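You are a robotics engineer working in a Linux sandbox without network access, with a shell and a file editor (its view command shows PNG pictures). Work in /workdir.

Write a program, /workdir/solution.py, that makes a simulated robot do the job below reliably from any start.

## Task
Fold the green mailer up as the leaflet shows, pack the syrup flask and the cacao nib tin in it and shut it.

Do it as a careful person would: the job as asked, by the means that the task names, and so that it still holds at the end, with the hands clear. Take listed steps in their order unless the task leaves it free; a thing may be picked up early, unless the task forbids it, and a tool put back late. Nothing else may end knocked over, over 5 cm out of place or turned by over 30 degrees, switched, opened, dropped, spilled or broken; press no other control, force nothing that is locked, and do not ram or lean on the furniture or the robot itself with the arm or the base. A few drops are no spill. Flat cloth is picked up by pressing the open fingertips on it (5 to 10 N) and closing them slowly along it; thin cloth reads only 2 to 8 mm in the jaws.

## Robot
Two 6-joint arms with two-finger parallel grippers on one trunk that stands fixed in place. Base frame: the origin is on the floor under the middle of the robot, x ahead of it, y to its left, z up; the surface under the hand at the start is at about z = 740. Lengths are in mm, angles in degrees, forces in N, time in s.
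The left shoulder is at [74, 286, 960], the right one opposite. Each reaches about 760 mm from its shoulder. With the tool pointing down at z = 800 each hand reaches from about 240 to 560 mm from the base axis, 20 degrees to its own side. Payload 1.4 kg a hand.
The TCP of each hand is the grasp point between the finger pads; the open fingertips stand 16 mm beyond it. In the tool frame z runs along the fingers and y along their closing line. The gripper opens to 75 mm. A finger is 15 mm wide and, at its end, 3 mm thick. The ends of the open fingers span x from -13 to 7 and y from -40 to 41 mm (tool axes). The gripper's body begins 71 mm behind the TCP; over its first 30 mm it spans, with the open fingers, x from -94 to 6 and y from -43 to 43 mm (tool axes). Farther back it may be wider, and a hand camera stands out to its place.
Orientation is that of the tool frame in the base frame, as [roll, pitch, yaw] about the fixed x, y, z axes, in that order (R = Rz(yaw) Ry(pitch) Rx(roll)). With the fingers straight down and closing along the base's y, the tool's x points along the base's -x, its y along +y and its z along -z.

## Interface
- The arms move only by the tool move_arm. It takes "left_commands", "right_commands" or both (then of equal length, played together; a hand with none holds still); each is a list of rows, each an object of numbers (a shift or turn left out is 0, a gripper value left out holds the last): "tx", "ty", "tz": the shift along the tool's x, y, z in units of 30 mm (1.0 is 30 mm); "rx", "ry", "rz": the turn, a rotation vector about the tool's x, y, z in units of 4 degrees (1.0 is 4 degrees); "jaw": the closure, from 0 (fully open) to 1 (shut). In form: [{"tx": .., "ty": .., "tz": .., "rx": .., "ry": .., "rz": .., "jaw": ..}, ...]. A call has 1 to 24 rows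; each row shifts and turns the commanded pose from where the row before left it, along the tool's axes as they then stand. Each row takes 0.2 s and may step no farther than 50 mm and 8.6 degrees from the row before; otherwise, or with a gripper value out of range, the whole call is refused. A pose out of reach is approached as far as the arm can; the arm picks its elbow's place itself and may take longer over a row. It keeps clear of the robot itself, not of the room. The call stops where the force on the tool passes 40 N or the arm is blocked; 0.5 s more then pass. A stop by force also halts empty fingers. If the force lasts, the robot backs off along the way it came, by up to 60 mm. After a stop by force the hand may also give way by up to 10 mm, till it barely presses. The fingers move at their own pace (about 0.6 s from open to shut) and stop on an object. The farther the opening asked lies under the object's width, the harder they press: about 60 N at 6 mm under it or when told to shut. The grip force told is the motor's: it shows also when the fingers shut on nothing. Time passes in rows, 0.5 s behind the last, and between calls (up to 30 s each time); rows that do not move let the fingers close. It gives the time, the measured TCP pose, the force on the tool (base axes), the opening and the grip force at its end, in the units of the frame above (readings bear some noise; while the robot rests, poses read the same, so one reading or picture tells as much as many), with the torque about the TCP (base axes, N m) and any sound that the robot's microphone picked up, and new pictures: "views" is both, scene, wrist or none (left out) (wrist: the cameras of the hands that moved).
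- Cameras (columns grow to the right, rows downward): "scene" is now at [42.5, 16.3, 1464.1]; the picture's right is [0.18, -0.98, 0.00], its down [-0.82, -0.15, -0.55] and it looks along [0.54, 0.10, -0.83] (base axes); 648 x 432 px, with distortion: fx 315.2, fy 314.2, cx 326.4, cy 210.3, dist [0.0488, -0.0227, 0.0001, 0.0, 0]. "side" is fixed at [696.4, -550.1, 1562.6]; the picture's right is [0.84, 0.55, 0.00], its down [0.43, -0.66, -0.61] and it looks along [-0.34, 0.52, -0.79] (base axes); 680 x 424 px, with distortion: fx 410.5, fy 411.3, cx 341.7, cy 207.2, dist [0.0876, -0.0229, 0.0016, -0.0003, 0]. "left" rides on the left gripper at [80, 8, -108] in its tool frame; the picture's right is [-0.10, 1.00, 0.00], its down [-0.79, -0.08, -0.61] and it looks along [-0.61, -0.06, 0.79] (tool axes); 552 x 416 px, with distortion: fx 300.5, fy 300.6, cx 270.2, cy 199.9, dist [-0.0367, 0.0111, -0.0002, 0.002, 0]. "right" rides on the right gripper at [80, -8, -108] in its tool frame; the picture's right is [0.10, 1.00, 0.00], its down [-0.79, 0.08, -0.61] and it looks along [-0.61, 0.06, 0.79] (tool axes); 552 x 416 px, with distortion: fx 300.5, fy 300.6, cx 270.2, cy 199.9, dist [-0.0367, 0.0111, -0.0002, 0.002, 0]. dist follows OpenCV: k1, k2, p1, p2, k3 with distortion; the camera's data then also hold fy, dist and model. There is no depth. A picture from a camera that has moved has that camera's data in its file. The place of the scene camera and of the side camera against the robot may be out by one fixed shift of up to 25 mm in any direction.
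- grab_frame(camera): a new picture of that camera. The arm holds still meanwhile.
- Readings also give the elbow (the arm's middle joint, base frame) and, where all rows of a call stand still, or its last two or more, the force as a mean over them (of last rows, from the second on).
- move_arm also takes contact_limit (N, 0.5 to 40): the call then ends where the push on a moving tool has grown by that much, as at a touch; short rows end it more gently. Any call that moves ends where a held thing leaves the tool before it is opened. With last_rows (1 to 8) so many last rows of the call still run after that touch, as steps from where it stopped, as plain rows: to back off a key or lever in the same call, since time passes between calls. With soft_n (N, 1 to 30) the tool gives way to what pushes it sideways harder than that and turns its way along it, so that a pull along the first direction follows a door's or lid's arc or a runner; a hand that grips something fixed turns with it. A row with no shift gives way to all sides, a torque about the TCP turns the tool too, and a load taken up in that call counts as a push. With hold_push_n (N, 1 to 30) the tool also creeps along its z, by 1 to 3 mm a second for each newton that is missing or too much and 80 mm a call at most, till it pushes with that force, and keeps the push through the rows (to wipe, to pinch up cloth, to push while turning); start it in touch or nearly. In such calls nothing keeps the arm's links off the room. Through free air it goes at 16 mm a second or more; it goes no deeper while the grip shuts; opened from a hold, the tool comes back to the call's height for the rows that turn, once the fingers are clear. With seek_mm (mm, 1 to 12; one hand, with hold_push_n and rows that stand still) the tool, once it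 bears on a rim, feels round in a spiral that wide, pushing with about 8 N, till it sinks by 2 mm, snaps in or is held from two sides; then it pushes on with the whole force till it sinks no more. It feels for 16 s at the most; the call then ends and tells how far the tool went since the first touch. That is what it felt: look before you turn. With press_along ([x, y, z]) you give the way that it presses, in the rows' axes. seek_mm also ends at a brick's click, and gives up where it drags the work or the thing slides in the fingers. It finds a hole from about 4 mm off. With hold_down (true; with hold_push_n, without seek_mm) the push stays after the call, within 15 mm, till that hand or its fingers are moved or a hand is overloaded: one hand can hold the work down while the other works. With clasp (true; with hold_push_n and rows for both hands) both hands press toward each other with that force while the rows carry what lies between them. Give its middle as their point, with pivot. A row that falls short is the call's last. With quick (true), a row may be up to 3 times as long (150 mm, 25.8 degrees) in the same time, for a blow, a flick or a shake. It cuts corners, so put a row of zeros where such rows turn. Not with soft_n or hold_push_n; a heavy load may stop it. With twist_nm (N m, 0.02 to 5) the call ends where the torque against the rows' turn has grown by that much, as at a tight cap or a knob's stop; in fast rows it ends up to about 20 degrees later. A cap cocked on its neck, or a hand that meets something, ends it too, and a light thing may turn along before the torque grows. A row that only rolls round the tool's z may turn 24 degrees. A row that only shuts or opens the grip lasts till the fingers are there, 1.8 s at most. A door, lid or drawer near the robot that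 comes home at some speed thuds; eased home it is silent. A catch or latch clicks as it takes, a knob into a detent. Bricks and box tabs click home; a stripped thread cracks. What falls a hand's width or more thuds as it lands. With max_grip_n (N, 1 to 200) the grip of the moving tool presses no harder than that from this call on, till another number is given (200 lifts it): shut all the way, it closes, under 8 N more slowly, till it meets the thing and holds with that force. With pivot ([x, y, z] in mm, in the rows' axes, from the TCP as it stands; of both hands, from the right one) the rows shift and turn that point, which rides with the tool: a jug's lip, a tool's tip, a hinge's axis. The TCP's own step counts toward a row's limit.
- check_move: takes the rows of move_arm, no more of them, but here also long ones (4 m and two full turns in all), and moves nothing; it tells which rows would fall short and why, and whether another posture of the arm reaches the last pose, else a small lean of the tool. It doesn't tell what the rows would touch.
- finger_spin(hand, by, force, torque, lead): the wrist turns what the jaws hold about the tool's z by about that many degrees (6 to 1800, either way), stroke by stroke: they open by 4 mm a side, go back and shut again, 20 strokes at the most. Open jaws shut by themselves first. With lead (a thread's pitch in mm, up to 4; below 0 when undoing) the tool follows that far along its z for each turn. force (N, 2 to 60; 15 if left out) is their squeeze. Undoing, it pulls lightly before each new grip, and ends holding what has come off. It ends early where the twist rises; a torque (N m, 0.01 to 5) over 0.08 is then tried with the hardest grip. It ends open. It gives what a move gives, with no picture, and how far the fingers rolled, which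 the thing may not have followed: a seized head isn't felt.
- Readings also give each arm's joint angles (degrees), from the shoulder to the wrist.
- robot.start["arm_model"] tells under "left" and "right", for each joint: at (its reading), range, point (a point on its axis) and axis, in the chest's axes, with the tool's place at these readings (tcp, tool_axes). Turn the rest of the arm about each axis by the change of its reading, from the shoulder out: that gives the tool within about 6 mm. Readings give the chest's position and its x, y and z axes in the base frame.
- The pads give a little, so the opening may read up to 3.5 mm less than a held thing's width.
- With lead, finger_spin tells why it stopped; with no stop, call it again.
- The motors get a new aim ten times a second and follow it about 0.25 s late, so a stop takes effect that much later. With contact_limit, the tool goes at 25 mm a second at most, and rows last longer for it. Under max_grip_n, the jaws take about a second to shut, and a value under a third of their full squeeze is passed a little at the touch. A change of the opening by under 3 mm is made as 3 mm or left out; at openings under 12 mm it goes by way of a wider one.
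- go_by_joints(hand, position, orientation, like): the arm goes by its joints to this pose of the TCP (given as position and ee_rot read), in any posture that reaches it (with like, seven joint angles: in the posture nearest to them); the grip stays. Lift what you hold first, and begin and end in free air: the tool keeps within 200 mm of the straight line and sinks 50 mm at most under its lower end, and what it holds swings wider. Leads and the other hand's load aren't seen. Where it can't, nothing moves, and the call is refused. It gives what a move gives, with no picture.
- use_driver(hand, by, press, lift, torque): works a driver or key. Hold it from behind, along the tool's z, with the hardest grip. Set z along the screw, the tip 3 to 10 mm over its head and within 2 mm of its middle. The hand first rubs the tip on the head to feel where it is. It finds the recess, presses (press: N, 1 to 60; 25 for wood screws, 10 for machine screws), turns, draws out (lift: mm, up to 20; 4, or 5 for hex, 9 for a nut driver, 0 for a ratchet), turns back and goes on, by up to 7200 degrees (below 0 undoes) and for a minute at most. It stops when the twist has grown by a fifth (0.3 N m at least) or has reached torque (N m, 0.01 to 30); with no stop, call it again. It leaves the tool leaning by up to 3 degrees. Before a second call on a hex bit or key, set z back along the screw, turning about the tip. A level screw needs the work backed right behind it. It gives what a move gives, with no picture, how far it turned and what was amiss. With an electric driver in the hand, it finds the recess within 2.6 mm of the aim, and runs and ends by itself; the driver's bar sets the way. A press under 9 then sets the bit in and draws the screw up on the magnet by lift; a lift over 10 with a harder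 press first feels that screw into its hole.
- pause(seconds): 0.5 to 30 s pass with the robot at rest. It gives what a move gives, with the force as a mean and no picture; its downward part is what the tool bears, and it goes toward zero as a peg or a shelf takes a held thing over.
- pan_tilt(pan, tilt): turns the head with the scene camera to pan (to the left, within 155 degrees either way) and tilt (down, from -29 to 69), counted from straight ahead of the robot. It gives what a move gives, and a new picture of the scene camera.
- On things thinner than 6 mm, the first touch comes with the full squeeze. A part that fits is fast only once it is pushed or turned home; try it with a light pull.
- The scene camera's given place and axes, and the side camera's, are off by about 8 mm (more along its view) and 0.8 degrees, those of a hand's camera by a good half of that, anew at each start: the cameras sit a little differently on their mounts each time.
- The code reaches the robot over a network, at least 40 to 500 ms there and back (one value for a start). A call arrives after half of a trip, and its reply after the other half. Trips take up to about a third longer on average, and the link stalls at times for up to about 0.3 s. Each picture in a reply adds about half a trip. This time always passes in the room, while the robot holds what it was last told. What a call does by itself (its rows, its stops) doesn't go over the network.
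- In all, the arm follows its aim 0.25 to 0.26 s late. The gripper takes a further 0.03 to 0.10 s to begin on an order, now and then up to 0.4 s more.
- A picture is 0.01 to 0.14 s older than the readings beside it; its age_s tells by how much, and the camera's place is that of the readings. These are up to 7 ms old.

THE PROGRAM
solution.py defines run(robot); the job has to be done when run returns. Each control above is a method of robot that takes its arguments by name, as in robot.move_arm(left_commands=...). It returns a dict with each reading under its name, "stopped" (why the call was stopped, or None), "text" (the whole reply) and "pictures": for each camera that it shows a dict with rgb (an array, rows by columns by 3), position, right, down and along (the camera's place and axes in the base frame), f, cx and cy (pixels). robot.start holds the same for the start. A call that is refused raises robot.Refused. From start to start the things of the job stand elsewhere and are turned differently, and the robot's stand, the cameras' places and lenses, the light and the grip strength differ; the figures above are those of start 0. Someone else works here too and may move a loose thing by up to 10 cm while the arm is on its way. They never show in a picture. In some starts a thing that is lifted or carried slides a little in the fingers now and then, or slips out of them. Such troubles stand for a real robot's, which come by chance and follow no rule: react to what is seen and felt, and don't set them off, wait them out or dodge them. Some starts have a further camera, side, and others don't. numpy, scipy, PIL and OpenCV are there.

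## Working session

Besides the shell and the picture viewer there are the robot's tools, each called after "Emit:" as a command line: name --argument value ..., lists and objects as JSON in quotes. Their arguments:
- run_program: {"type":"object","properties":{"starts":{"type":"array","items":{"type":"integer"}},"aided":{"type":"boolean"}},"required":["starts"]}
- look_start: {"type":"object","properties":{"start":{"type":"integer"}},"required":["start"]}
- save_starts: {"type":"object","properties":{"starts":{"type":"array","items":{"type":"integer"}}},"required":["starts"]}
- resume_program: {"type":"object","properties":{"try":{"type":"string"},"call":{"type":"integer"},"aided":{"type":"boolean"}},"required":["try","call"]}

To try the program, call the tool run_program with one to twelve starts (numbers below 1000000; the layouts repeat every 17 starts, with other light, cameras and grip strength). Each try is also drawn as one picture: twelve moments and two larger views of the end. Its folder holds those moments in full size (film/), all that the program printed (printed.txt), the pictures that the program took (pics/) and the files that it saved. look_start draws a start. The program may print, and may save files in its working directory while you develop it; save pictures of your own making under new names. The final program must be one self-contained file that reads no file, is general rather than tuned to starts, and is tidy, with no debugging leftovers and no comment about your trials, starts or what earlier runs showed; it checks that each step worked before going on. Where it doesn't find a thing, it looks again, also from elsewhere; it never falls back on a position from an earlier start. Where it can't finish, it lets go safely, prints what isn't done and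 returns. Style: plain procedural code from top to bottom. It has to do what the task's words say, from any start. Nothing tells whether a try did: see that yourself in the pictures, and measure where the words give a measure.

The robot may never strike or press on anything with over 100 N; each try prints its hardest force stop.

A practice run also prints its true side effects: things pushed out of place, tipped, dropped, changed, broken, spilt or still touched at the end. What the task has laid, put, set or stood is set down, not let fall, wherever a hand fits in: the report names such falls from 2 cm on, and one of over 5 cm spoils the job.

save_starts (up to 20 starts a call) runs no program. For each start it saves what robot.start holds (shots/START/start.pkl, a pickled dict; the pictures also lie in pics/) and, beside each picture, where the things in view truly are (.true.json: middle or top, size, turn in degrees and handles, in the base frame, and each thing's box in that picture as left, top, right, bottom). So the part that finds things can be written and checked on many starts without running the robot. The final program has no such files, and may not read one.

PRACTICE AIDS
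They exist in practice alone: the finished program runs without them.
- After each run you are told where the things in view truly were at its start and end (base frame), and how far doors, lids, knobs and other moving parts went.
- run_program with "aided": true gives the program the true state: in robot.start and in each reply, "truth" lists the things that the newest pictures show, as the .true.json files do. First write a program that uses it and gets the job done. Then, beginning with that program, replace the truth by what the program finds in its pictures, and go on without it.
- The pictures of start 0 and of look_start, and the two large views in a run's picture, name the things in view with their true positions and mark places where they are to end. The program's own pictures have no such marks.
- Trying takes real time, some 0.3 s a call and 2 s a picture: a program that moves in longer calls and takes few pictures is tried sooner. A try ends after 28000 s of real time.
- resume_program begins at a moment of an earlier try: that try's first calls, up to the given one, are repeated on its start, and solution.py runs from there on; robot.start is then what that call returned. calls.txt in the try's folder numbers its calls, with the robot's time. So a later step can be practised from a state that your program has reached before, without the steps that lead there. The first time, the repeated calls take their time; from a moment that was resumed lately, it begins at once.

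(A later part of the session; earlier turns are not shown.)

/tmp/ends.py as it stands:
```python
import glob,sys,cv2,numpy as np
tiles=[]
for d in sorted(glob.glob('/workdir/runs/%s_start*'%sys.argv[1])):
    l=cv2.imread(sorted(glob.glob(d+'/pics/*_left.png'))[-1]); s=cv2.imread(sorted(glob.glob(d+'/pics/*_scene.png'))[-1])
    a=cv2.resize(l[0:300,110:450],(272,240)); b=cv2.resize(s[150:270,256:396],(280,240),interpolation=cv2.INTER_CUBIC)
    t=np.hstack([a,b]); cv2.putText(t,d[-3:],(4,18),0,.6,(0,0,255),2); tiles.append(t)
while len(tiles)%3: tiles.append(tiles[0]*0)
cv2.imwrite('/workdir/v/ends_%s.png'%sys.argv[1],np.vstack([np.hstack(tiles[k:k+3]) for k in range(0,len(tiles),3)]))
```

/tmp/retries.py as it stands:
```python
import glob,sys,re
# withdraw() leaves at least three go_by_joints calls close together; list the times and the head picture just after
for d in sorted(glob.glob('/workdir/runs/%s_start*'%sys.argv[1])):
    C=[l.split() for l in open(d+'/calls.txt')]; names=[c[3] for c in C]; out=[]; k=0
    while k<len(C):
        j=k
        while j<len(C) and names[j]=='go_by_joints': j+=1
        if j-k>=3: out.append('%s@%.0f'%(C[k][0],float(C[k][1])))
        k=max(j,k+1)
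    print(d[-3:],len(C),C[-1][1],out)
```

Emit:
run_program --starts '[312,313,314,315,316]'

```text
start 312: the program ran to its end; ended at 679 s after 357 calls; force stops 0; side effects: none; picture: runs/068_start312/film.png
truly, at the start (base frame, mm): green mailer middle [321.0, -153.0, 741.0], turned -79.0 degrees; syrup flask middle [413.0, 235.0, 751.0], turned -71.0 degrees; green mailer inside top [325.0, -152.0, 743.0], turned -79.0 degrees; cacao nib tin middle [292.0, -533.0, 750.0], turned -60.0 degrees; green mailer left wall top middle [290.0, 10.0, 741.0], turned to 0.0 degrees (shut 90.0, open 0.0); green mailer left inner wall middle [282.0, 47.0, 741.0], turned to 0.0 degrees (shut 90.0, open 0.0); green mailer left outer wall middle [297.0, -27.0, 741.0], turned to -0.0 degrees (shut 90.0, open 0.0); green mailer right inner wall middle [360.0, -352.0, 741.0], turned to 0.0 degrees (shut 90.0, open 0.0); green mailer left front ear middle [211.0, -57.0, 741.0], turned to -0.0 degrees (shut 90.0, open 0.0); green mailer right wall top middle [352.0, -316.0, 741.0], turned to 0.0 degrees (shut 90.0, open 0.0); green mailer left back ear middle [387.0, -23.0, 741.0], turned to 0.0 degrees (shut 90.0, open 0.0); green mailer right outer wall middle [345.0, -279.0, 741.0], turned to -0.0 degrees (shut 90.0, open 0.0); green mailer right front ear middle [255.0, -283.0, 741.0], turned to -0.0 degrees (shut 90.0, open 0.0); green mailer front wall middle [232.0, -170.0, 741.0], turned to 0.0 degrees (shut 90.0, open 0.0); green mailer right back ear middle [431.0, -249.0, 741.0], turned to 0.0 degrees (shut 90.0, open 0.0); green mailer left lid wing middle [478.0, -13.0, 741.0], turned to 0.0 degrees (shut 90.0, open 0.0)
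truly, at the end (base frame, mm): green mailer middle [366.0, -6.0, 741.0], turned -87.0 degrees; syrup flask middle [394.0, -9.0, 754.0], turned -87.0 degrees; green mailer inside top [370.0, -6.0, 743.0], turned -87.0 degrees; cacao nib tin middle [394.0, -6.0, 775.0], turned 93.0 degrees; green mailer right wall top middle [371.0, -96.0, 810.0], turned to 90.9 degrees (shut 90.0, open 0.0); green mailer left wall top middle [360.0, 84.0, 810.0], turned to 91.3 degrees (shut 90.0, open 0.0); green mailer right front ear middle [339.0, -98.0, 775.0], turned to 89.5 degrees (shut 90.0, open 0.0); green mailer right outer wall middle [371.0, -99.0, 776.0], turned to 89.6 degrees (shut 90.0, open 0.0); green mailer left front ear middle [329.0, 82.0, 775.0], turned to 89.5 degrees (shut 90.0, open 0.0); green mailer left outer wall middle [360.0, 88.0, 776.0], turned to 89.6 degrees (shut 90.0, open 0.0); green mailer right inner wall middle [370.0, -92.0, 776.0], turned to 88.5 degrees (shut 90.0, open 0.0); green mailer right lid wing middle [372.0, -86.0, 783.0], turned to 92.8 degrees (shut 90.0, open 0.0); green mailer left inner wall middle [361.0, 81.0, 776.0], turned to 88.1 degrees (shut 90.0, open 0.0); green mailer left lid wing middle [362.0, 75.0, 783.0], turned to 93.0 degrees (shut 90.0, open 0.0); green mailer left back ear middle [391.0, 86.0, 774.0], turned to 89.5 degrees (shut 90.0, open 0.0); green mailer right back ear middle [401.0, -94.0, 774.0], turned to 89.5 degrees (shut 90.0, open 0.0)
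truly, parts that move: green mailer left wall top turns from 90 (shut) to 0 (open) degrees: 0 at the start, -0.2 to 99.6 on the way, 91.3 at the end; green mailer left inner wall turns from 90 (shut) to 0 (open) degrees: 0 at the start, 0 to 108.4 on the way, 88.1 at the end; green mailer left outer wall turns from 90 (shut) to 0 (open) degrees: -0 at the start, -1.6 to 90.4 on the way, 89.6 at the end; green mailer right inner wall turns from 90 (shut) to 0 (open) degrees: 0 at the start, -3.3 to 110.8 on the way, 88.5 at the end; green mailer left front ear turns from 90 (shut) to 0 (open) degrees: -0 at the start, -2 to 165.7 on the way, 89.5 at the end; green mailer right wall top turns from 90 (shut) to 0 (open) degrees: 0 at the start, -3.8 to 98.9 on the way, 90.9 at the end; green mailer left back ear turns from 90 (shut) to 0 (open) degrees: 0 at the start, -0.5 to 160.6 on the way, 89.5 at the end; green mailer right outer wall turns from 90 (shut) to 0 (open) degrees: -0 at the start, -0.1 to 119.3 on the way, 89.6 at the end
The mailer is folded, packed and shut.

start 313: the program ran to its end; ended at 672 s after 332 calls; force stops 0; side effects: none; picture: runs/068_start313/film.png
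truly, at the start (base frame, mm): green mailer middle [277.0, -43.0, 741.0], turned -84.0 degrees; syrup flask middle [414.0, 305.0, 751.0], turned 117.0 degrees; green mailer inside top [281.0, -42.0, 743.0], turned -84.0 degrees; cacao nib tin middle [386.0, -382.0, 750.0], turned 68.0 degrees; green mailer left back ear middle [355.0, 81.0, 741.0], turned to 0.0 degrees (shut 90.0, open 0.0); green mailer left wall top middle [260.0, 122.0, 741.0], turned to 0.0 degrees (shut 90.0, open 0.0); green mailer left outer wall middle [264.0, 85.0, 741.0], turned to -0.0 degrees (shut 90.0, open 0.0); green mailer left inner wall middle [257.0, 159.0, 741.0], turned to 0.0 degrees (shut 90.0, open 0.0); green mailer left lid wing middle [446.0, 83.0, 741.0], turned to 0.0 degrees (shut 90.0, open 0.0); green mailer left front ear middle [176.0, 63.0, 741.0], turned to -0.0 degrees (shut 90.0, open 0.0); green mailer back wall middle [368.0, -33.0, 741.0], turned to -0.0 degrees (shut 90.0, open 0.0); green mailer lid middle [457.0, -24.0, 741.0], turned to -0.0 degrees (shut 90.0, open 0.0); green mailer front wall middle [187.0, -52.0, 741.0], turned to 0.0 degrees (shut 90.0, open 0.0); green mailer tuck flap middle [542.0, -16.0, 741.0], turned to -0.0 degrees (shut 90.0, open 0.0); green mailer right back ear middle [378.0, -148.0, 741.0], turned to 0.0 degrees (shut 90.0, open 0.0); green mailer right outer wall middle [290.0, -170.0, 741.0], turned to -0.0 degrees (shut 90.0, open 0.0)
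truly, at the end (base frame, mm): green mailer middle [392.0, 4.0, 741.0], turned -93.0 degrees; syrup flask middle [421.0, 11.0, 754.0], turned 87.0 degrees; green mailer inside top [396.0, 4.0, 743.0], turned -93.0 degrees; cacao nib tin middle [419.0, 0.0, 775.0], turned 87.0 degrees; green mailer left wall top middle [396.0, 94.0, 810.0], turned to 91.2 degrees (shut 90.0, open 0.0); green mailer right wall top middle [387.0, -86.0, 811.0], turned to 90.2 degrees (shut 90.0, open 0.0); green mailer left front ear middle [365.0, 95.0, 775.0], turned to 89.5 degrees (shut 90.0, open 0.0); green mailer left outer wall middle [396.0, 97.0, 776.0], turned to 89.6 degrees (shut 90.0, open 0.0); green mailer right outer wall middle [387.0, -90.0, 776.0], turned to 89.6 degrees (shut 90.0, open 0.0); green mailer left inner wall middle [396.0, 90.0, 776.0], turned to 88.2 degrees (shut 90.0, open 0.0); green mailer left lid wing middle [397.0, 84.0, 783.0], turned to 92.9 degrees (shut 90.0, open 0.0); green mailer right inner wall middle [387.0, -82.0, 777.0], turned to 89.2 degrees (shut 90.0, open 0.0); green mailer right lid wing middle [389.0, -77.0, 783.0], turned to 93.1 degrees (shut 90.0, open 0.0); green mailer left back ear middle [427.0, 92.0, 774.0], turned to 89.5 degrees (shut 90.0, open 0.0); green mailer lid middle [392.0, 4.0, 808.0], turned to 91.3 degrees (shut 90.0, open 0.0); green mailer front wall middle [335.0, 7.0, 776.0], turned to 89.3 degrees (shut 90.0, open 0.0)
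truly, parts that move: green mailer left back ear turns from 90 (shut) to 0 (open) degrees: 0 at the start, -0.5 to 158.5 on the way, 89.5 at the end; green mailer left wall top turns from 90 (shut) to 0 (open) degrees: 0 at the start, -0.1 to 99.5 on the way, 91.2 at the end; green mailer left outer wall turns from 90 (shut) to 0 (open) degrees: -0 at the start, -1.6 to 90.4 on the way, 89.6 at the end; green mailer left inner wall turns from 90 (shut) to 0 (open) degrees: 0 at the start, 0 to 109.8 on the way, 88.2 at the end; green mailer left lid wing turns from 90 (shut) to 0 (open) degrees: 0 at the start, -0.5 to 172 on the way, 92.9 at the end; green mailer left front ear turns from 90 (shut) to 0 (open) degrees: -0 at the start, -1.9 to 168.2 on the way, 89.5 at the end; green mailer back wall turns from 90 (shut) to 0 (open) degrees: -0 at the start, -0 to 136.9 on the way, 91.1 at the end; green mailer lid turns from 90 (shut) to 0 (open) degrees: -0 at the start, -3.3 to 91.3 on the way, 91.3 at the end
The mailer is folded, packed and shut.

start 314: the program ran to its end; ended at 691 s after 395 calls; force stops 0; side effects: none; picture: runs/068_start314/film.png
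truly, at the start (base frame, mm): green mailer middle [375.0, 32.0, 741.0], turned -60.0 degrees; syrup flask middle [312.0, 325.0, 751.0], turned 49.0 degrees; green mailer inside top [378.0, 34.0, 743.0], turned -60.0 degrees; cacao nib tin middle [437.0, -292.0, 750.0], turned -7.0 degrees; green mailer right front ear middle [356.0, -113.0, 741.0], turned to -0.0 degrees (shut 90.0, open 0.0); green mailer front wall middle [296.0, -14.0, 741.0], turned to 0.0 degrees (shut 90.0, open 0.0); green mailer right outer wall middle [440.0, -79.0, 741.0], turned to -0.0 degrees (shut 90.0, open 0.0); green mailer right wall top middle [459.0, -111.0, 741.0], turned to 0.0 degrees (shut 90.0, open 0.0); green mailer left wall top middle [291.0, 175.0, 741.0], turned to 0.0 degrees (shut 90.0, open 0.0); green mailer right inner wall middle [478.0, -143.0, 741.0], turned to 0.0 degrees (shut 90.0, open 0.0); green mailer left inner wall middle [272.0, 207.0, 741.0], turned to 0.0 degrees (shut 90.0, open 0.0); green mailer left outer wall middle [310.0, 142.0, 741.0], turned to -0.0 degrees (shut 90.0, open 0.0); green mailer left front ear middle [239.0, 86.0, 741.0], turned to -0.0 degrees (shut 90.0, open 0.0); green mailer left back ear middle [394.0, 176.0, 741.0], turned to 0.0 degrees (shut 90.0, open 0.0); green mailer right back ear middle [510.0, -22.0, 741.0], turned to 0.0 degrees (shut 90.0, open 0.0); green mailer back wall middle [453.0, 78.0, 741.0], turned to -0.0 degrees (shut 90.0, open 0.0)
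truly, at the end (base frame, mm): green mailer middle [361.0, -4.0, 741.0], turned -91.0 degrees; syrup flask middle [388.0, -10.0, 754.0], turned -91.0 degrees; green mailer inside top [365.0, -4.0, 743.0], turned -91.0 degrees; cacao nib tin middle [384.0, -10.0, 775.0], turned 87.0 degrees; green mailer right wall top middle [359.0, -94.0, 810.0], turned to 90.9 degrees (shut 90.0, open 0.0); green mailer left wall top middle [363.0, 86.0, 810.0], turned to 91.3 degrees (shut 90.0, open 0.0); green mailer right front ear middle [327.0, -93.0, 775.0], turned to 89.5 degrees (shut 90.0, open 0.0); green mailer left front ear middle [331.0, 87.0, 775.0], turned to 89.5 degrees (shut 90.0, open 0.0); green mailer right outer wall middle [359.0, -97.0, 776.0], turned to 89.6 degrees (shut 90.0, open 0.0); green mailer left outer wall middle [363.0, 90.0, 776.0], turned to 89.6 degrees (shut 90.0, open 0.0); green mailer right inner wall middle [359.0, -90.0, 776.0], turned to 88.5 degrees (shut 90.0, open 0.0); green mailer right lid wing middle [361.0, -84.0, 783.0], turned to 93.7 degrees (shut 90.0, open 0.0); green mailer left inner wall middle [363.0, 83.0, 776.0], turned to 88.1 degrees (shut 90.0, open 0.0); green mailer left lid wing middle [364.0, 77.0, 783.0], turned to 92.7 degrees (shut 90.0, open 0.0); green mailer right back ear middle [390.0, -94.0, 774.0], turned to 89.5 degrees (shut 90.0, open 0.0); green mailer left back ear middle [394.0, 86.0, 774.0], turned to 89.5 degrees (shut 90.0, open 0.0)
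truly, parts that move: green mailer right front ear turns from 90 (shut) to 0 (open) degrees: -0 at the start, -3.3 to 167.4 on the way, 89.5 at the end; green mailer front wall turns from 90 (shut) to 0 (open) degrees: 0 at the start, -7.6 to 137.1 on the way, 89.3 at the end; green mailer right outer wall turns from 90 (shut) to 0 (open) degrees: -0 at the start, -0 to 120.6 on the way, 89.6 at the end; green mailer right wall top turns from 90 (shut) to 0 (open) degrees: 0 at the start, -3.3 to 96.7 on the way, 90.9 at the end; green mailer left wall top turns from 90 (shut) to 0 (open) degrees: 0 at the start, 0 to 99.4 on the way, 91.3 at the end; green mailer right inner wall turns from 90 (shut) to 0 (open) degrees: 0 at the start, -3.4 to 109.4 on the way, 88.5 at the end; green mailer left inner wall turns from 90 (shut) to 0 (open) degrees: 0 at the start, 0 to 108.8 on the way, 88.1 at the end; green mailer left outer wall turns from 90 (shut) to 0 (open) degrees: -0 at the start, -1.6 to 90.4 on the way, 89.6 at the end
The mailer is folded, packed and shut.

start 315: the program ran to its end; ended at 582 s after 323 calls; force stops 0; side effects: none; picture: runs/068_start315/film.png
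truly, at the start (base frame, mm): green mailer middle [372.0, 40.0, 741.0], turned -87.0 degrees; syrup flask middle [417.0, 437.0, 751.0], turned -33.0 degrees; green mailer inside top [376.0, 41.0, 743.0], turned -87.0 degrees; cacao nib tin middle [338.0, -378.0, 750.0], turned -93.0 degrees; green mailer left wall top middle [363.0, 206.0, 741.0], turned to 0.0 degrees (shut 90.0, open 0.0); green mailer left inner wall middle [361.0, 243.0, 741.0], turned to 0.0 degrees (shut 90.0, open 0.0); green mailer left outer wall middle [365.0, 168.0, 741.0], turned to -0.0 degrees (shut 90.0, open 0.0); green mailer left front ear middle [276.0, 151.0, 741.0], turned to -0.0 degrees (shut 90.0, open 0.0); green mailer left back ear middle [455.0, 160.0, 741.0], turned to 0.0 degrees (shut 90.0, open 0.0); green mailer front wall middle [281.0, 36.0, 741.0], turned to 0.0 degrees (shut 90.0, open 0.0); green mailer back wall middle [463.0, 45.0, 741.0], turned to -0.0 degrees (shut 90.0, open 0.0); green mailer left lid wing middle [546.0, 158.0, 741.0], turned to 0.0 degrees (shut 90.0, open 0.0); green mailer lid middle [552.0, 50.0, 741.0], turned to -0.0 degrees (shut 90.0, open 0.0); green mailer right front ear middle [289.0, -79.0, 741.0], turned to -0.0 degrees (shut 90.0, open 0.0); green mailer right outer wall middle [379.0, -87.0, 741.0], turned to -0.0 degrees (shut 90.0, open 0.0); green mailer right inner wall middle [383.0, -162.0, 741.0], turned to 0.0 degrees (shut 90.0, open 0.0)
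truly, at the end (base frame, mm): green mailer middle [397.0, 2.0, 741.0], turned -90.0 degrees; syrup flask middle [425.0, -4.0, 754.0], turned -90.0 degrees; green mailer inside top [401.0, 2.0, 743.0], turned -90.0 degrees; cacao nib tin middle [424.0, -3.0, 775.0], turned -90.0 degrees; green mailer left wall top middle [397.0, 93.0, 810.0], turned to 91.4 degrees (shut 90.0, open 0.0); green mailer right wall top middle [397.0, -88.0, 810.0], turned to 90.8 degrees (shut 90.0, open 0.0); green mailer left front ear middle [365.0, 93.0, 775.0], turned to 89.5 degrees (shut 90.0, open 0.0); green mailer right front ear middle [365.0, -88.0, 775.0], turned to 89.5 degrees (shut 90.0, open 0.0); green mailer left outer wall middle [397.0, 96.0, 776.0], turned to 89.6 degrees (shut 90.0, open 0.0); green mailer right outer wall middle [397.0, -91.0, 776.0], turned to 89.6 degrees (shut 90.0, open 0.0); green mailer left inner wall middle [397.0, 89.0, 776.0], turned to 88.0 degrees (shut 90.0, open 0.0); green mailer left lid wing middle [398.0, 83.0, 783.0], turned to 92.3 degrees (shut 90.0, open 0.0); green mailer right inner wall middle [397.0, -84.0, 776.0], turned to 88.7 degrees (shut 90.0, open 0.0); green mailer right lid wing middle [398.0, -79.0, 783.0], turned to 92.1 degrees (shut 90.0, open 0.0); green mailer left back ear middle [428.0, 93.0, 774.0], turned to 89.5 degrees (shut 90.0, open 0.0); green mailer right back ear middle [427.0, -88.0, 774.0], turned to 89.5 degrees (shut 90.0, open 0.0)
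truly, parts that move: green mailer left wall top turns from 90 (shut) to 0 (open) degrees: 0 at the start, 0 to 99.4 on the way, 91.4 at the end; green mailer left inner wall turns from 90 (shut) to 0 (open) degrees: 0 at the start, 0 to 107.1 on the way, 88 at the end; green mailer left outer wall turns from 90 (shut) to 0 (open) degrees: -0 at the start, -1.7 to 90.4 on the way, 89.6 at the end; green mailer left front ear turns from 90 (shut) to 0 (open) degrees: -0 at the start, -1.7 to 165.6 on the way, 89.5 at the end; green mailer left back ear turns from 90 (shut) to 0 (open) degrees: 0 at the start, -0.5 to 158 on the way, 89.5 at the end; green mailer front wall turns from 90 (shut) to 0 (open) degrees: 0 at the start, -8.2 to 137.2 on the way, 89.3 at the end; green mailer back wall turns from 90 (shut) to 0 (open) degrees: -0 at the start, -0 to 137 on the way, 91.1 at the end; green mailer left lid wing turns from 90 (shut) to 0 (open) degrees: 0 at the start, -0.8 to 172 on the way, 92.3 at the end
The mailer is folded, packed and shut.

start 316: the program ran to its end; ended at 702 s after 340 calls; force stops 0; side effects: none; picture: runs/068_start316/film.png
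truly, at the start (base frame, mm): green mailer middle [376.0, -28.0, 741.0], turned -122.0 degrees; syrup flask middle [402.0, 324.0, 751.0], turned -4.0 degrees; green mailer inside top [379.0, -30.0, 743.0], turned -122.0 degrees; cacao nib tin middle [541.0, -316.0, 750.0], turned -157.0 degrees; green mailer left front ear middle [360.0, 117.0, 741.0], turned to -0.0 degrees (shut 90.0, open 0.0); green mailer front wall middle [299.0, 20.0, 741.0], turned to 0.0 degrees (shut 90.0, open 0.0); green mailer left outer wall middle [443.0, 81.0, 741.0], turned to -0.0 degrees (shut 90.0, open 0.0); green mailer left wall top middle [463.0, 113.0, 741.0], turned to 0.0 degrees (shut 90.0, open 0.0); green mailer left inner wall middle [483.0, 145.0, 741.0], turned to 0.0 degrees (shut 90.0, open 0.0); green mailer right front ear middle [239.0, -78.0, 741.0], turned to -0.0 degrees (shut 90.0, open 0.0); green mailer left back ear middle [513.0, 23.0, 741.0], turned to 0.0 degrees (shut 90.0, open 0.0); green mailer back wall middle [453.0, -76.0, 741.0], turned to -0.0 degrees (shut 90.0, open 0.0); green mailer right outer wall middle [308.0, -136.0, 741.0], turned to -0.0 degrees (shut 90.0, open 0.0); green mailer right wall top middle [288.0, -169.0, 741.0], turned to 0.0 degrees (shut 90.0, open 0.0); green mailer right back ear middle [391.0, -173.0, 741.0], turned to 0.0 degrees (shut 90.0, open 0.0); green mailer left lid wing middle [586.0, -31.0, 741.0], turned to 0.0 degrees (shut 90.0, open 0.0)
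truly, at the end (base frame, mm): green mailer middle [365.0, -8.0, 741.0], turned -90.0 degrees; syrup flask middle [394.0, -13.0, 754.0], turned -90.0 degrees; green mailer inside top [369.0, -8.0, 743.0], turned -90.0 degrees; cacao nib tin middle [393.0, -15.0, 775.0], turned -90.0 degrees; green mailer right wall top middle [365.0, -99.0, 810.0], turned to 90.9 degrees (shut 90.0, open 0.0); green mailer left wall top middle [366.0, 82.0, 810.0], turned to 91.9 degrees (shut 90.0, open 0.0); green mailer right front ear middle [333.0, -98.0, 775.0], turned to 89.5 degrees (shut 90.0, open 0.0); green mailer right outer wall middle [365.0, -102.0, 776.0], turned to 89.6 degrees (shut 90.0, open 0.0); green mailer left front ear middle [334.0, 82.0, 775.0], turned to 89.5 degrees (shut 90.0, open 0.0); green mailer left outer wall middle [366.0, 85.0, 776.0], turned to 89.6 degrees (shut 90.0, open 0.0); green mailer right inner wall middle [365.0, -95.0, 776.0], turned to 88.5 degrees (shut 90.0, open 0.0); green mailer right lid wing middle [366.0, -89.0, 783.0], turned to 93.3 degrees (shut 90.0, open 0.0); green mailer left inner wall middle [366.0, 78.0, 776.0], turned to 87.5 degrees (shut 90.0, open 0.0); green mailer left lid wing middle [367.0, 72.0, 783.0], turned to 93.8 degrees (shut 90.0, open 0.0); green mailer right back ear middle [396.0, -99.0, 774.0], turned to 89.5 degrees (shut 90.0, open 0.0); green mailer left back ear middle [397.0, 81.0, 774.0], turned to 89.5 degrees (shut 90.0, open 0.0)
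truly, parts that move: green mailer left front ear turns from 90 (shut) to 0 (open) degrees: -0 at the start, -1.5 to 165.2 on the way, 89.5 at the end; green mailer front wall turns from 90 (shut) to 0 (open) degrees: 0 at the start, -9 to 137.1 on the way, 89.3 at the end; green mailer left outer wall turns from 90 (shut) to 0 (open) degrees: -0 at the start, -1.8 to 90.4 on the way, 89.6 at the end; green mailer left wall top turns from 90 (shut) to 0 (open) degrees: 0 at the start, 0 to 99.4 on the way, 91.9 at the end; green mailer left inner wall turns from 90 (shut) to 0 (open) degrees: 0 at the start, 0 to 108.3 on the way, 87.5 at the end; green mailer right front ear turns from 90 (shut) to 0 (open) degrees: -0 at the start, -3.3 to 162.7 on the way, 89.5 at the end; green mailer left back ear turns from 90 (shut) to 0 (open) degrees: 0 at the start, -0.2 to 158.6 on the way, 89.5 at the end; green mailer back wall turns from 90 (shut) to 0 (open) degrees: -0 at the start, -0 to 137 on the way, 91.1 at the end
The mailer is folded, packed and shut.
```

```bash
cd /workdir && python3 /tmp/ends.py 068; python3 /tmp/retries.py 068; python3 - <<'E'
import glob,cv2,numpy as np
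# pictures round each retry: the last head picture before it and the first one after it
import subprocess
rows=[]
ev={}
for b in ('067','068'):
    for l in subprocess.check_output(['python3','/tmp/retries.py',b],text=True).splitlines():
        n=l.split()[0]; e=eval(l[l.index('['):])
        for x in e: ev.setdefault((b,n),[]).append(int(x.split('@')[0]))
tiles=[]
for (b,n),calls in ev.items():
    d='/workdir/runs/%s_start%s'%(b,n)
    C=[l.split() for l in open(d+'/calls.txt')]
    P=sorted(glob.glob(d+'/pics/*_scene.png')); idx=[int(p.split('/')[-1][:3]) for p in P]
    for c in calls:
        after=min((p for p,i in zip(P,idx) if i>=c),key=lambda p:p)
        t=cv2.resize(cv2.imread(after)[90:300,150:500],(400,240)); cv2.putText(t,'%s call %d pic %s'%(n,c,after.split('/')[-1][:3]),(4,18),0,.55,(0,0,255),2); tiles.append(t)
while len(tiles)%4: tiles.append(tiles[0]*0)
cv2.imwrite('/workdir/v/retries.png',np.vstack([np.hstack(tiles[k:k+4]) for k in range(0,len(tiles),4)]))
E
md5sum solution.py
```

```text
312 357 678.9 ['179@362']
313 332 671.8 []
314 395 691.0 ['205@375', '223@401']
315 323 581.7 []
316 340 701.6 []
7deb9593b64f85f2d478e97a6b697db8  solution.py
```

View /workdir/v/ends_068.png

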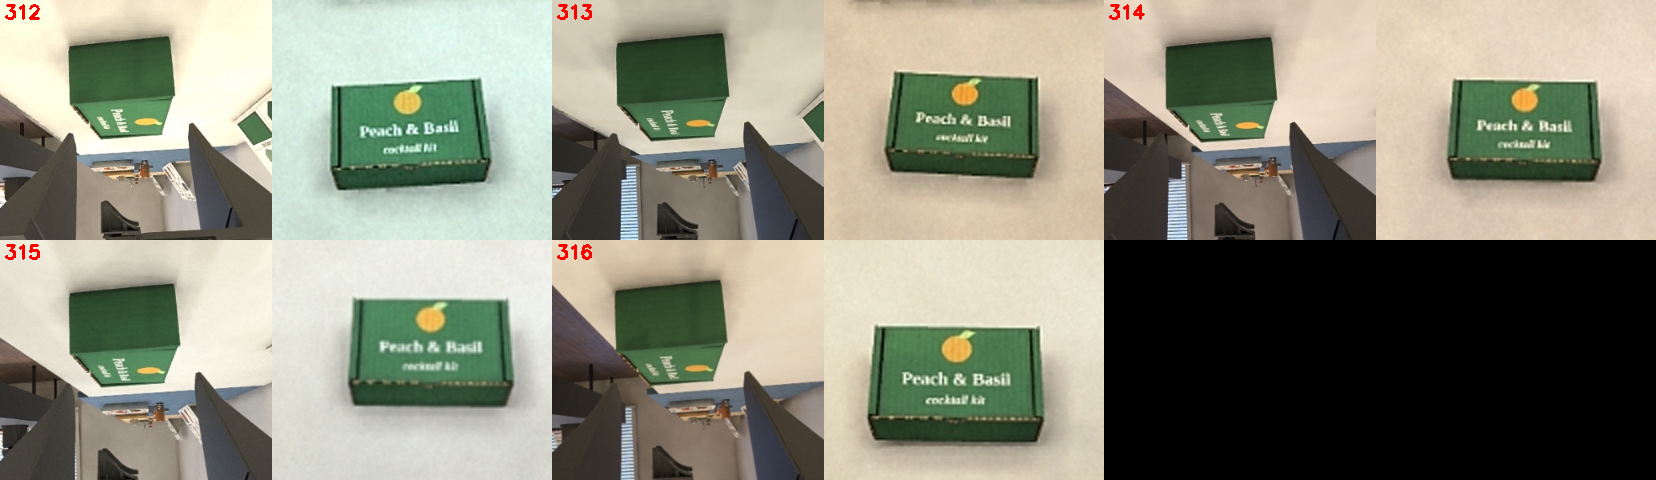

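View /workdir/v/retries.png

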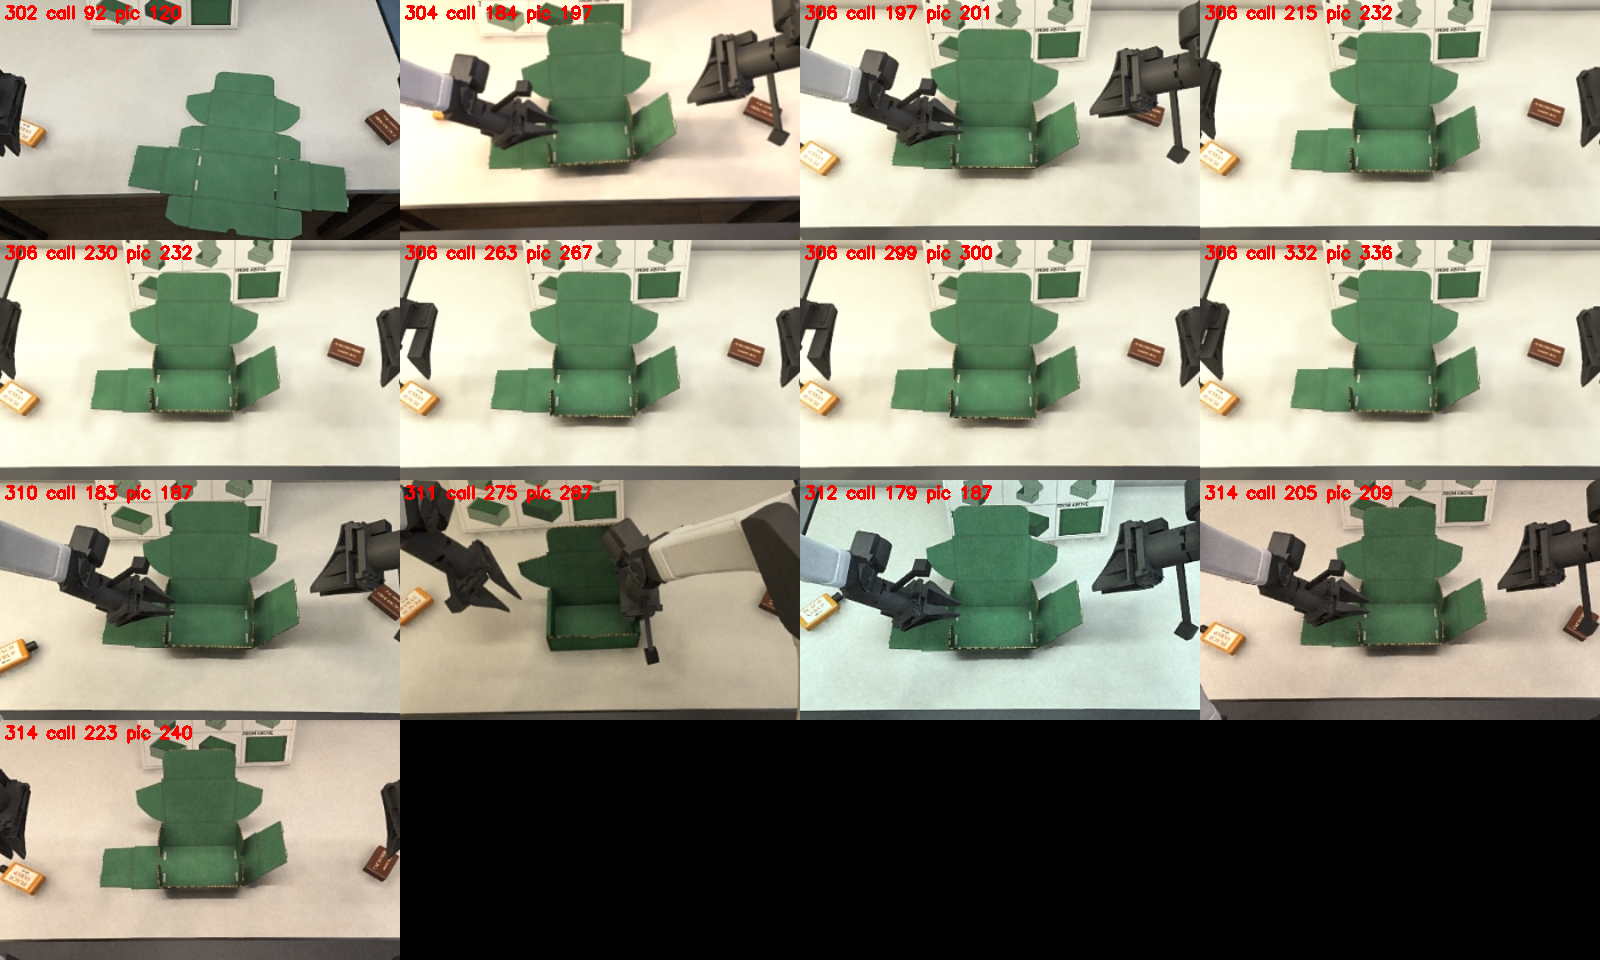

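```bash
cd /workdir && sed -n 60,100p runs/067_start302/calls.txt | awk '{printf "%s:%s:%s ", $1,$2,substr($4,1,4)}'; echo; ls runs/067_start302/film; ls runs/067_start302/pics | grep png | tr '\n' ' ' | cut -c1-900; cmp solution.py runs/068_start316/solution.py && cmp solution.py runs/067_start300/solution.py && echo same
```

```text
60:132.1:grab 61:136.7:move 62:138.9:move 63:141.6:move 64:143.6:move 65:147.5:move 66:150.1:move 67:152.9:move 68:154.1:move 69:155.9:move 70:157.9:move 71:161.9:move 72:165.3:move 73:167.6:move 74:170.0:move 75:171.6:move 76:172.9:move 77:175.2:move 78:176.8:move 79:178.2:move 80:179.9:move 81:181.1:move 82:183.0:move 83:184.8:move 84:186.0:move 85:190.3:move 86:191.5:go_b 87:192.7:move 88:194.5:move 89:196.3:move 90:197.5:move 91:201.4:move 92:202.6:go_b 93:203.7:go_b 94:204.9:go_b 95:205.3:grab 96:210.5:move 97:212.0:move 98:213.9:move 99:216.8:move 100:218.0:move 
00_0s.png
01_68s.png
02_123s.png
03_228s.png
04_387s.png
05_470s.png
06_514s.png
07_627s.png
08_696s.png
09_753s.png
10_799s.png
11_842s.png
000_left.png 000_right.png 000_scene.png 000_side.png 004_scene.png 005_left.png 006_left.png 008_left.png 009_left.png 011_left.png 012_left.png 014_left.png 015_left.png 019_right.png 021_right.png 022_right.png 024_right.png 025_right.png 027_right.png 028_right.png 029_right.png 034_scene.png 039_scene.png 049_scene.png 050_scene.png 061_scene.png 065_scene.png 078_scene.png 120_scene.png 132_scene.png 174_scene.png 175_scene.png 176_scene.png 189_scene.png 194_scene.png 207_scene.png 212_scene.png 230_scene.png 231_scene.png 238_scene.png 250_scene.png 257_scene.png 259_scene.png 261_scene.png 276_scene.png 285_scene.png 299_scene.png 313_scene.png 322_scene.png 326_scene.png 328_left.png 335_scene.png 345_scene.png 346_scene.png 349_scene.png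 351_right.png 357_scene.png 366_scene.png 367_scene.png 376_scene.png 383_scene.png 387_scene.png 397_scene.png 398_scene.png 414_scene.png 4
same
```

View /workdir/runs/067_start302/film.png

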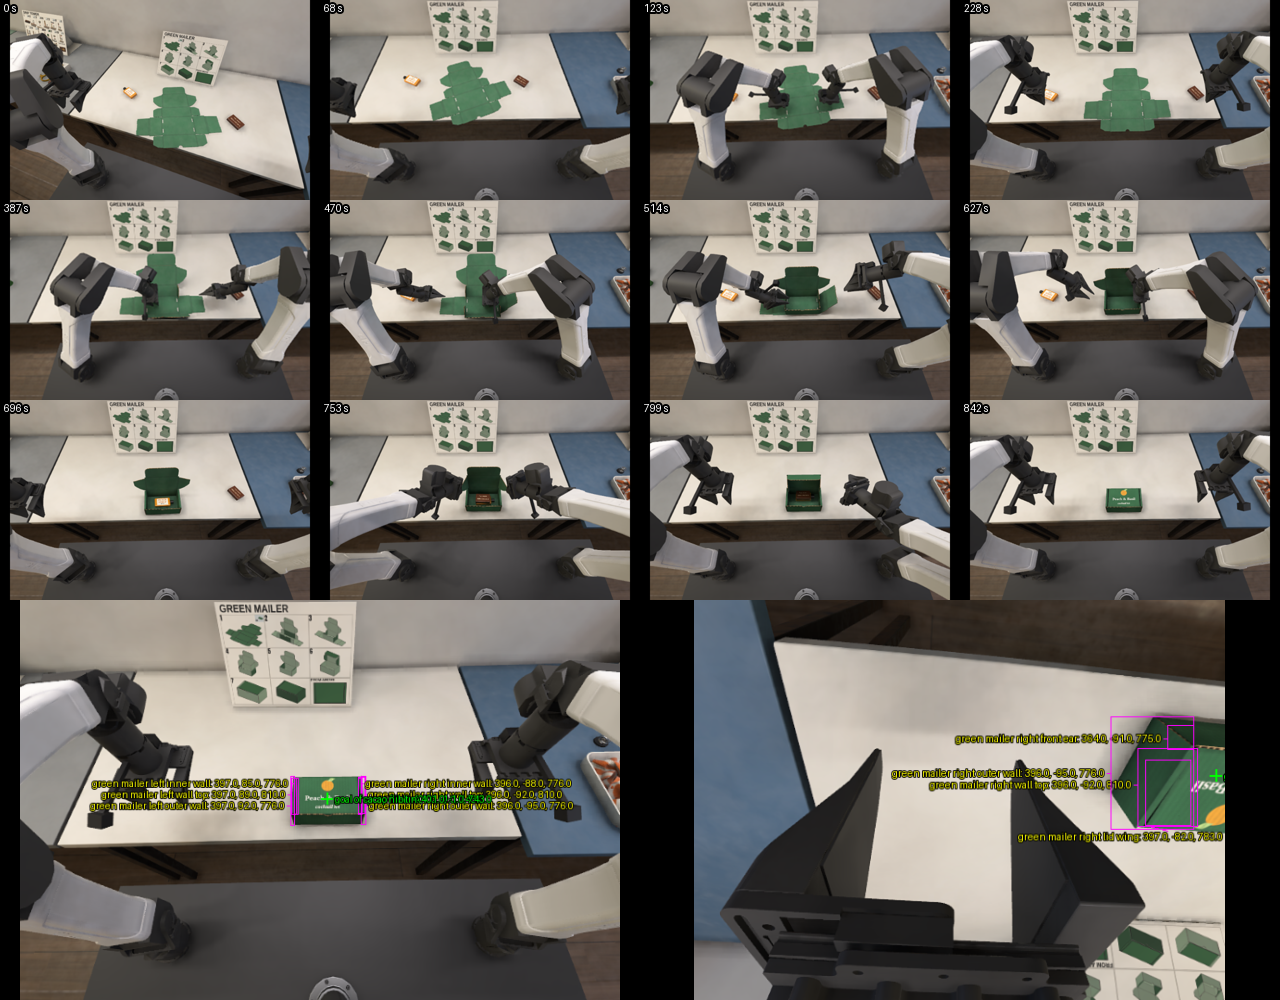

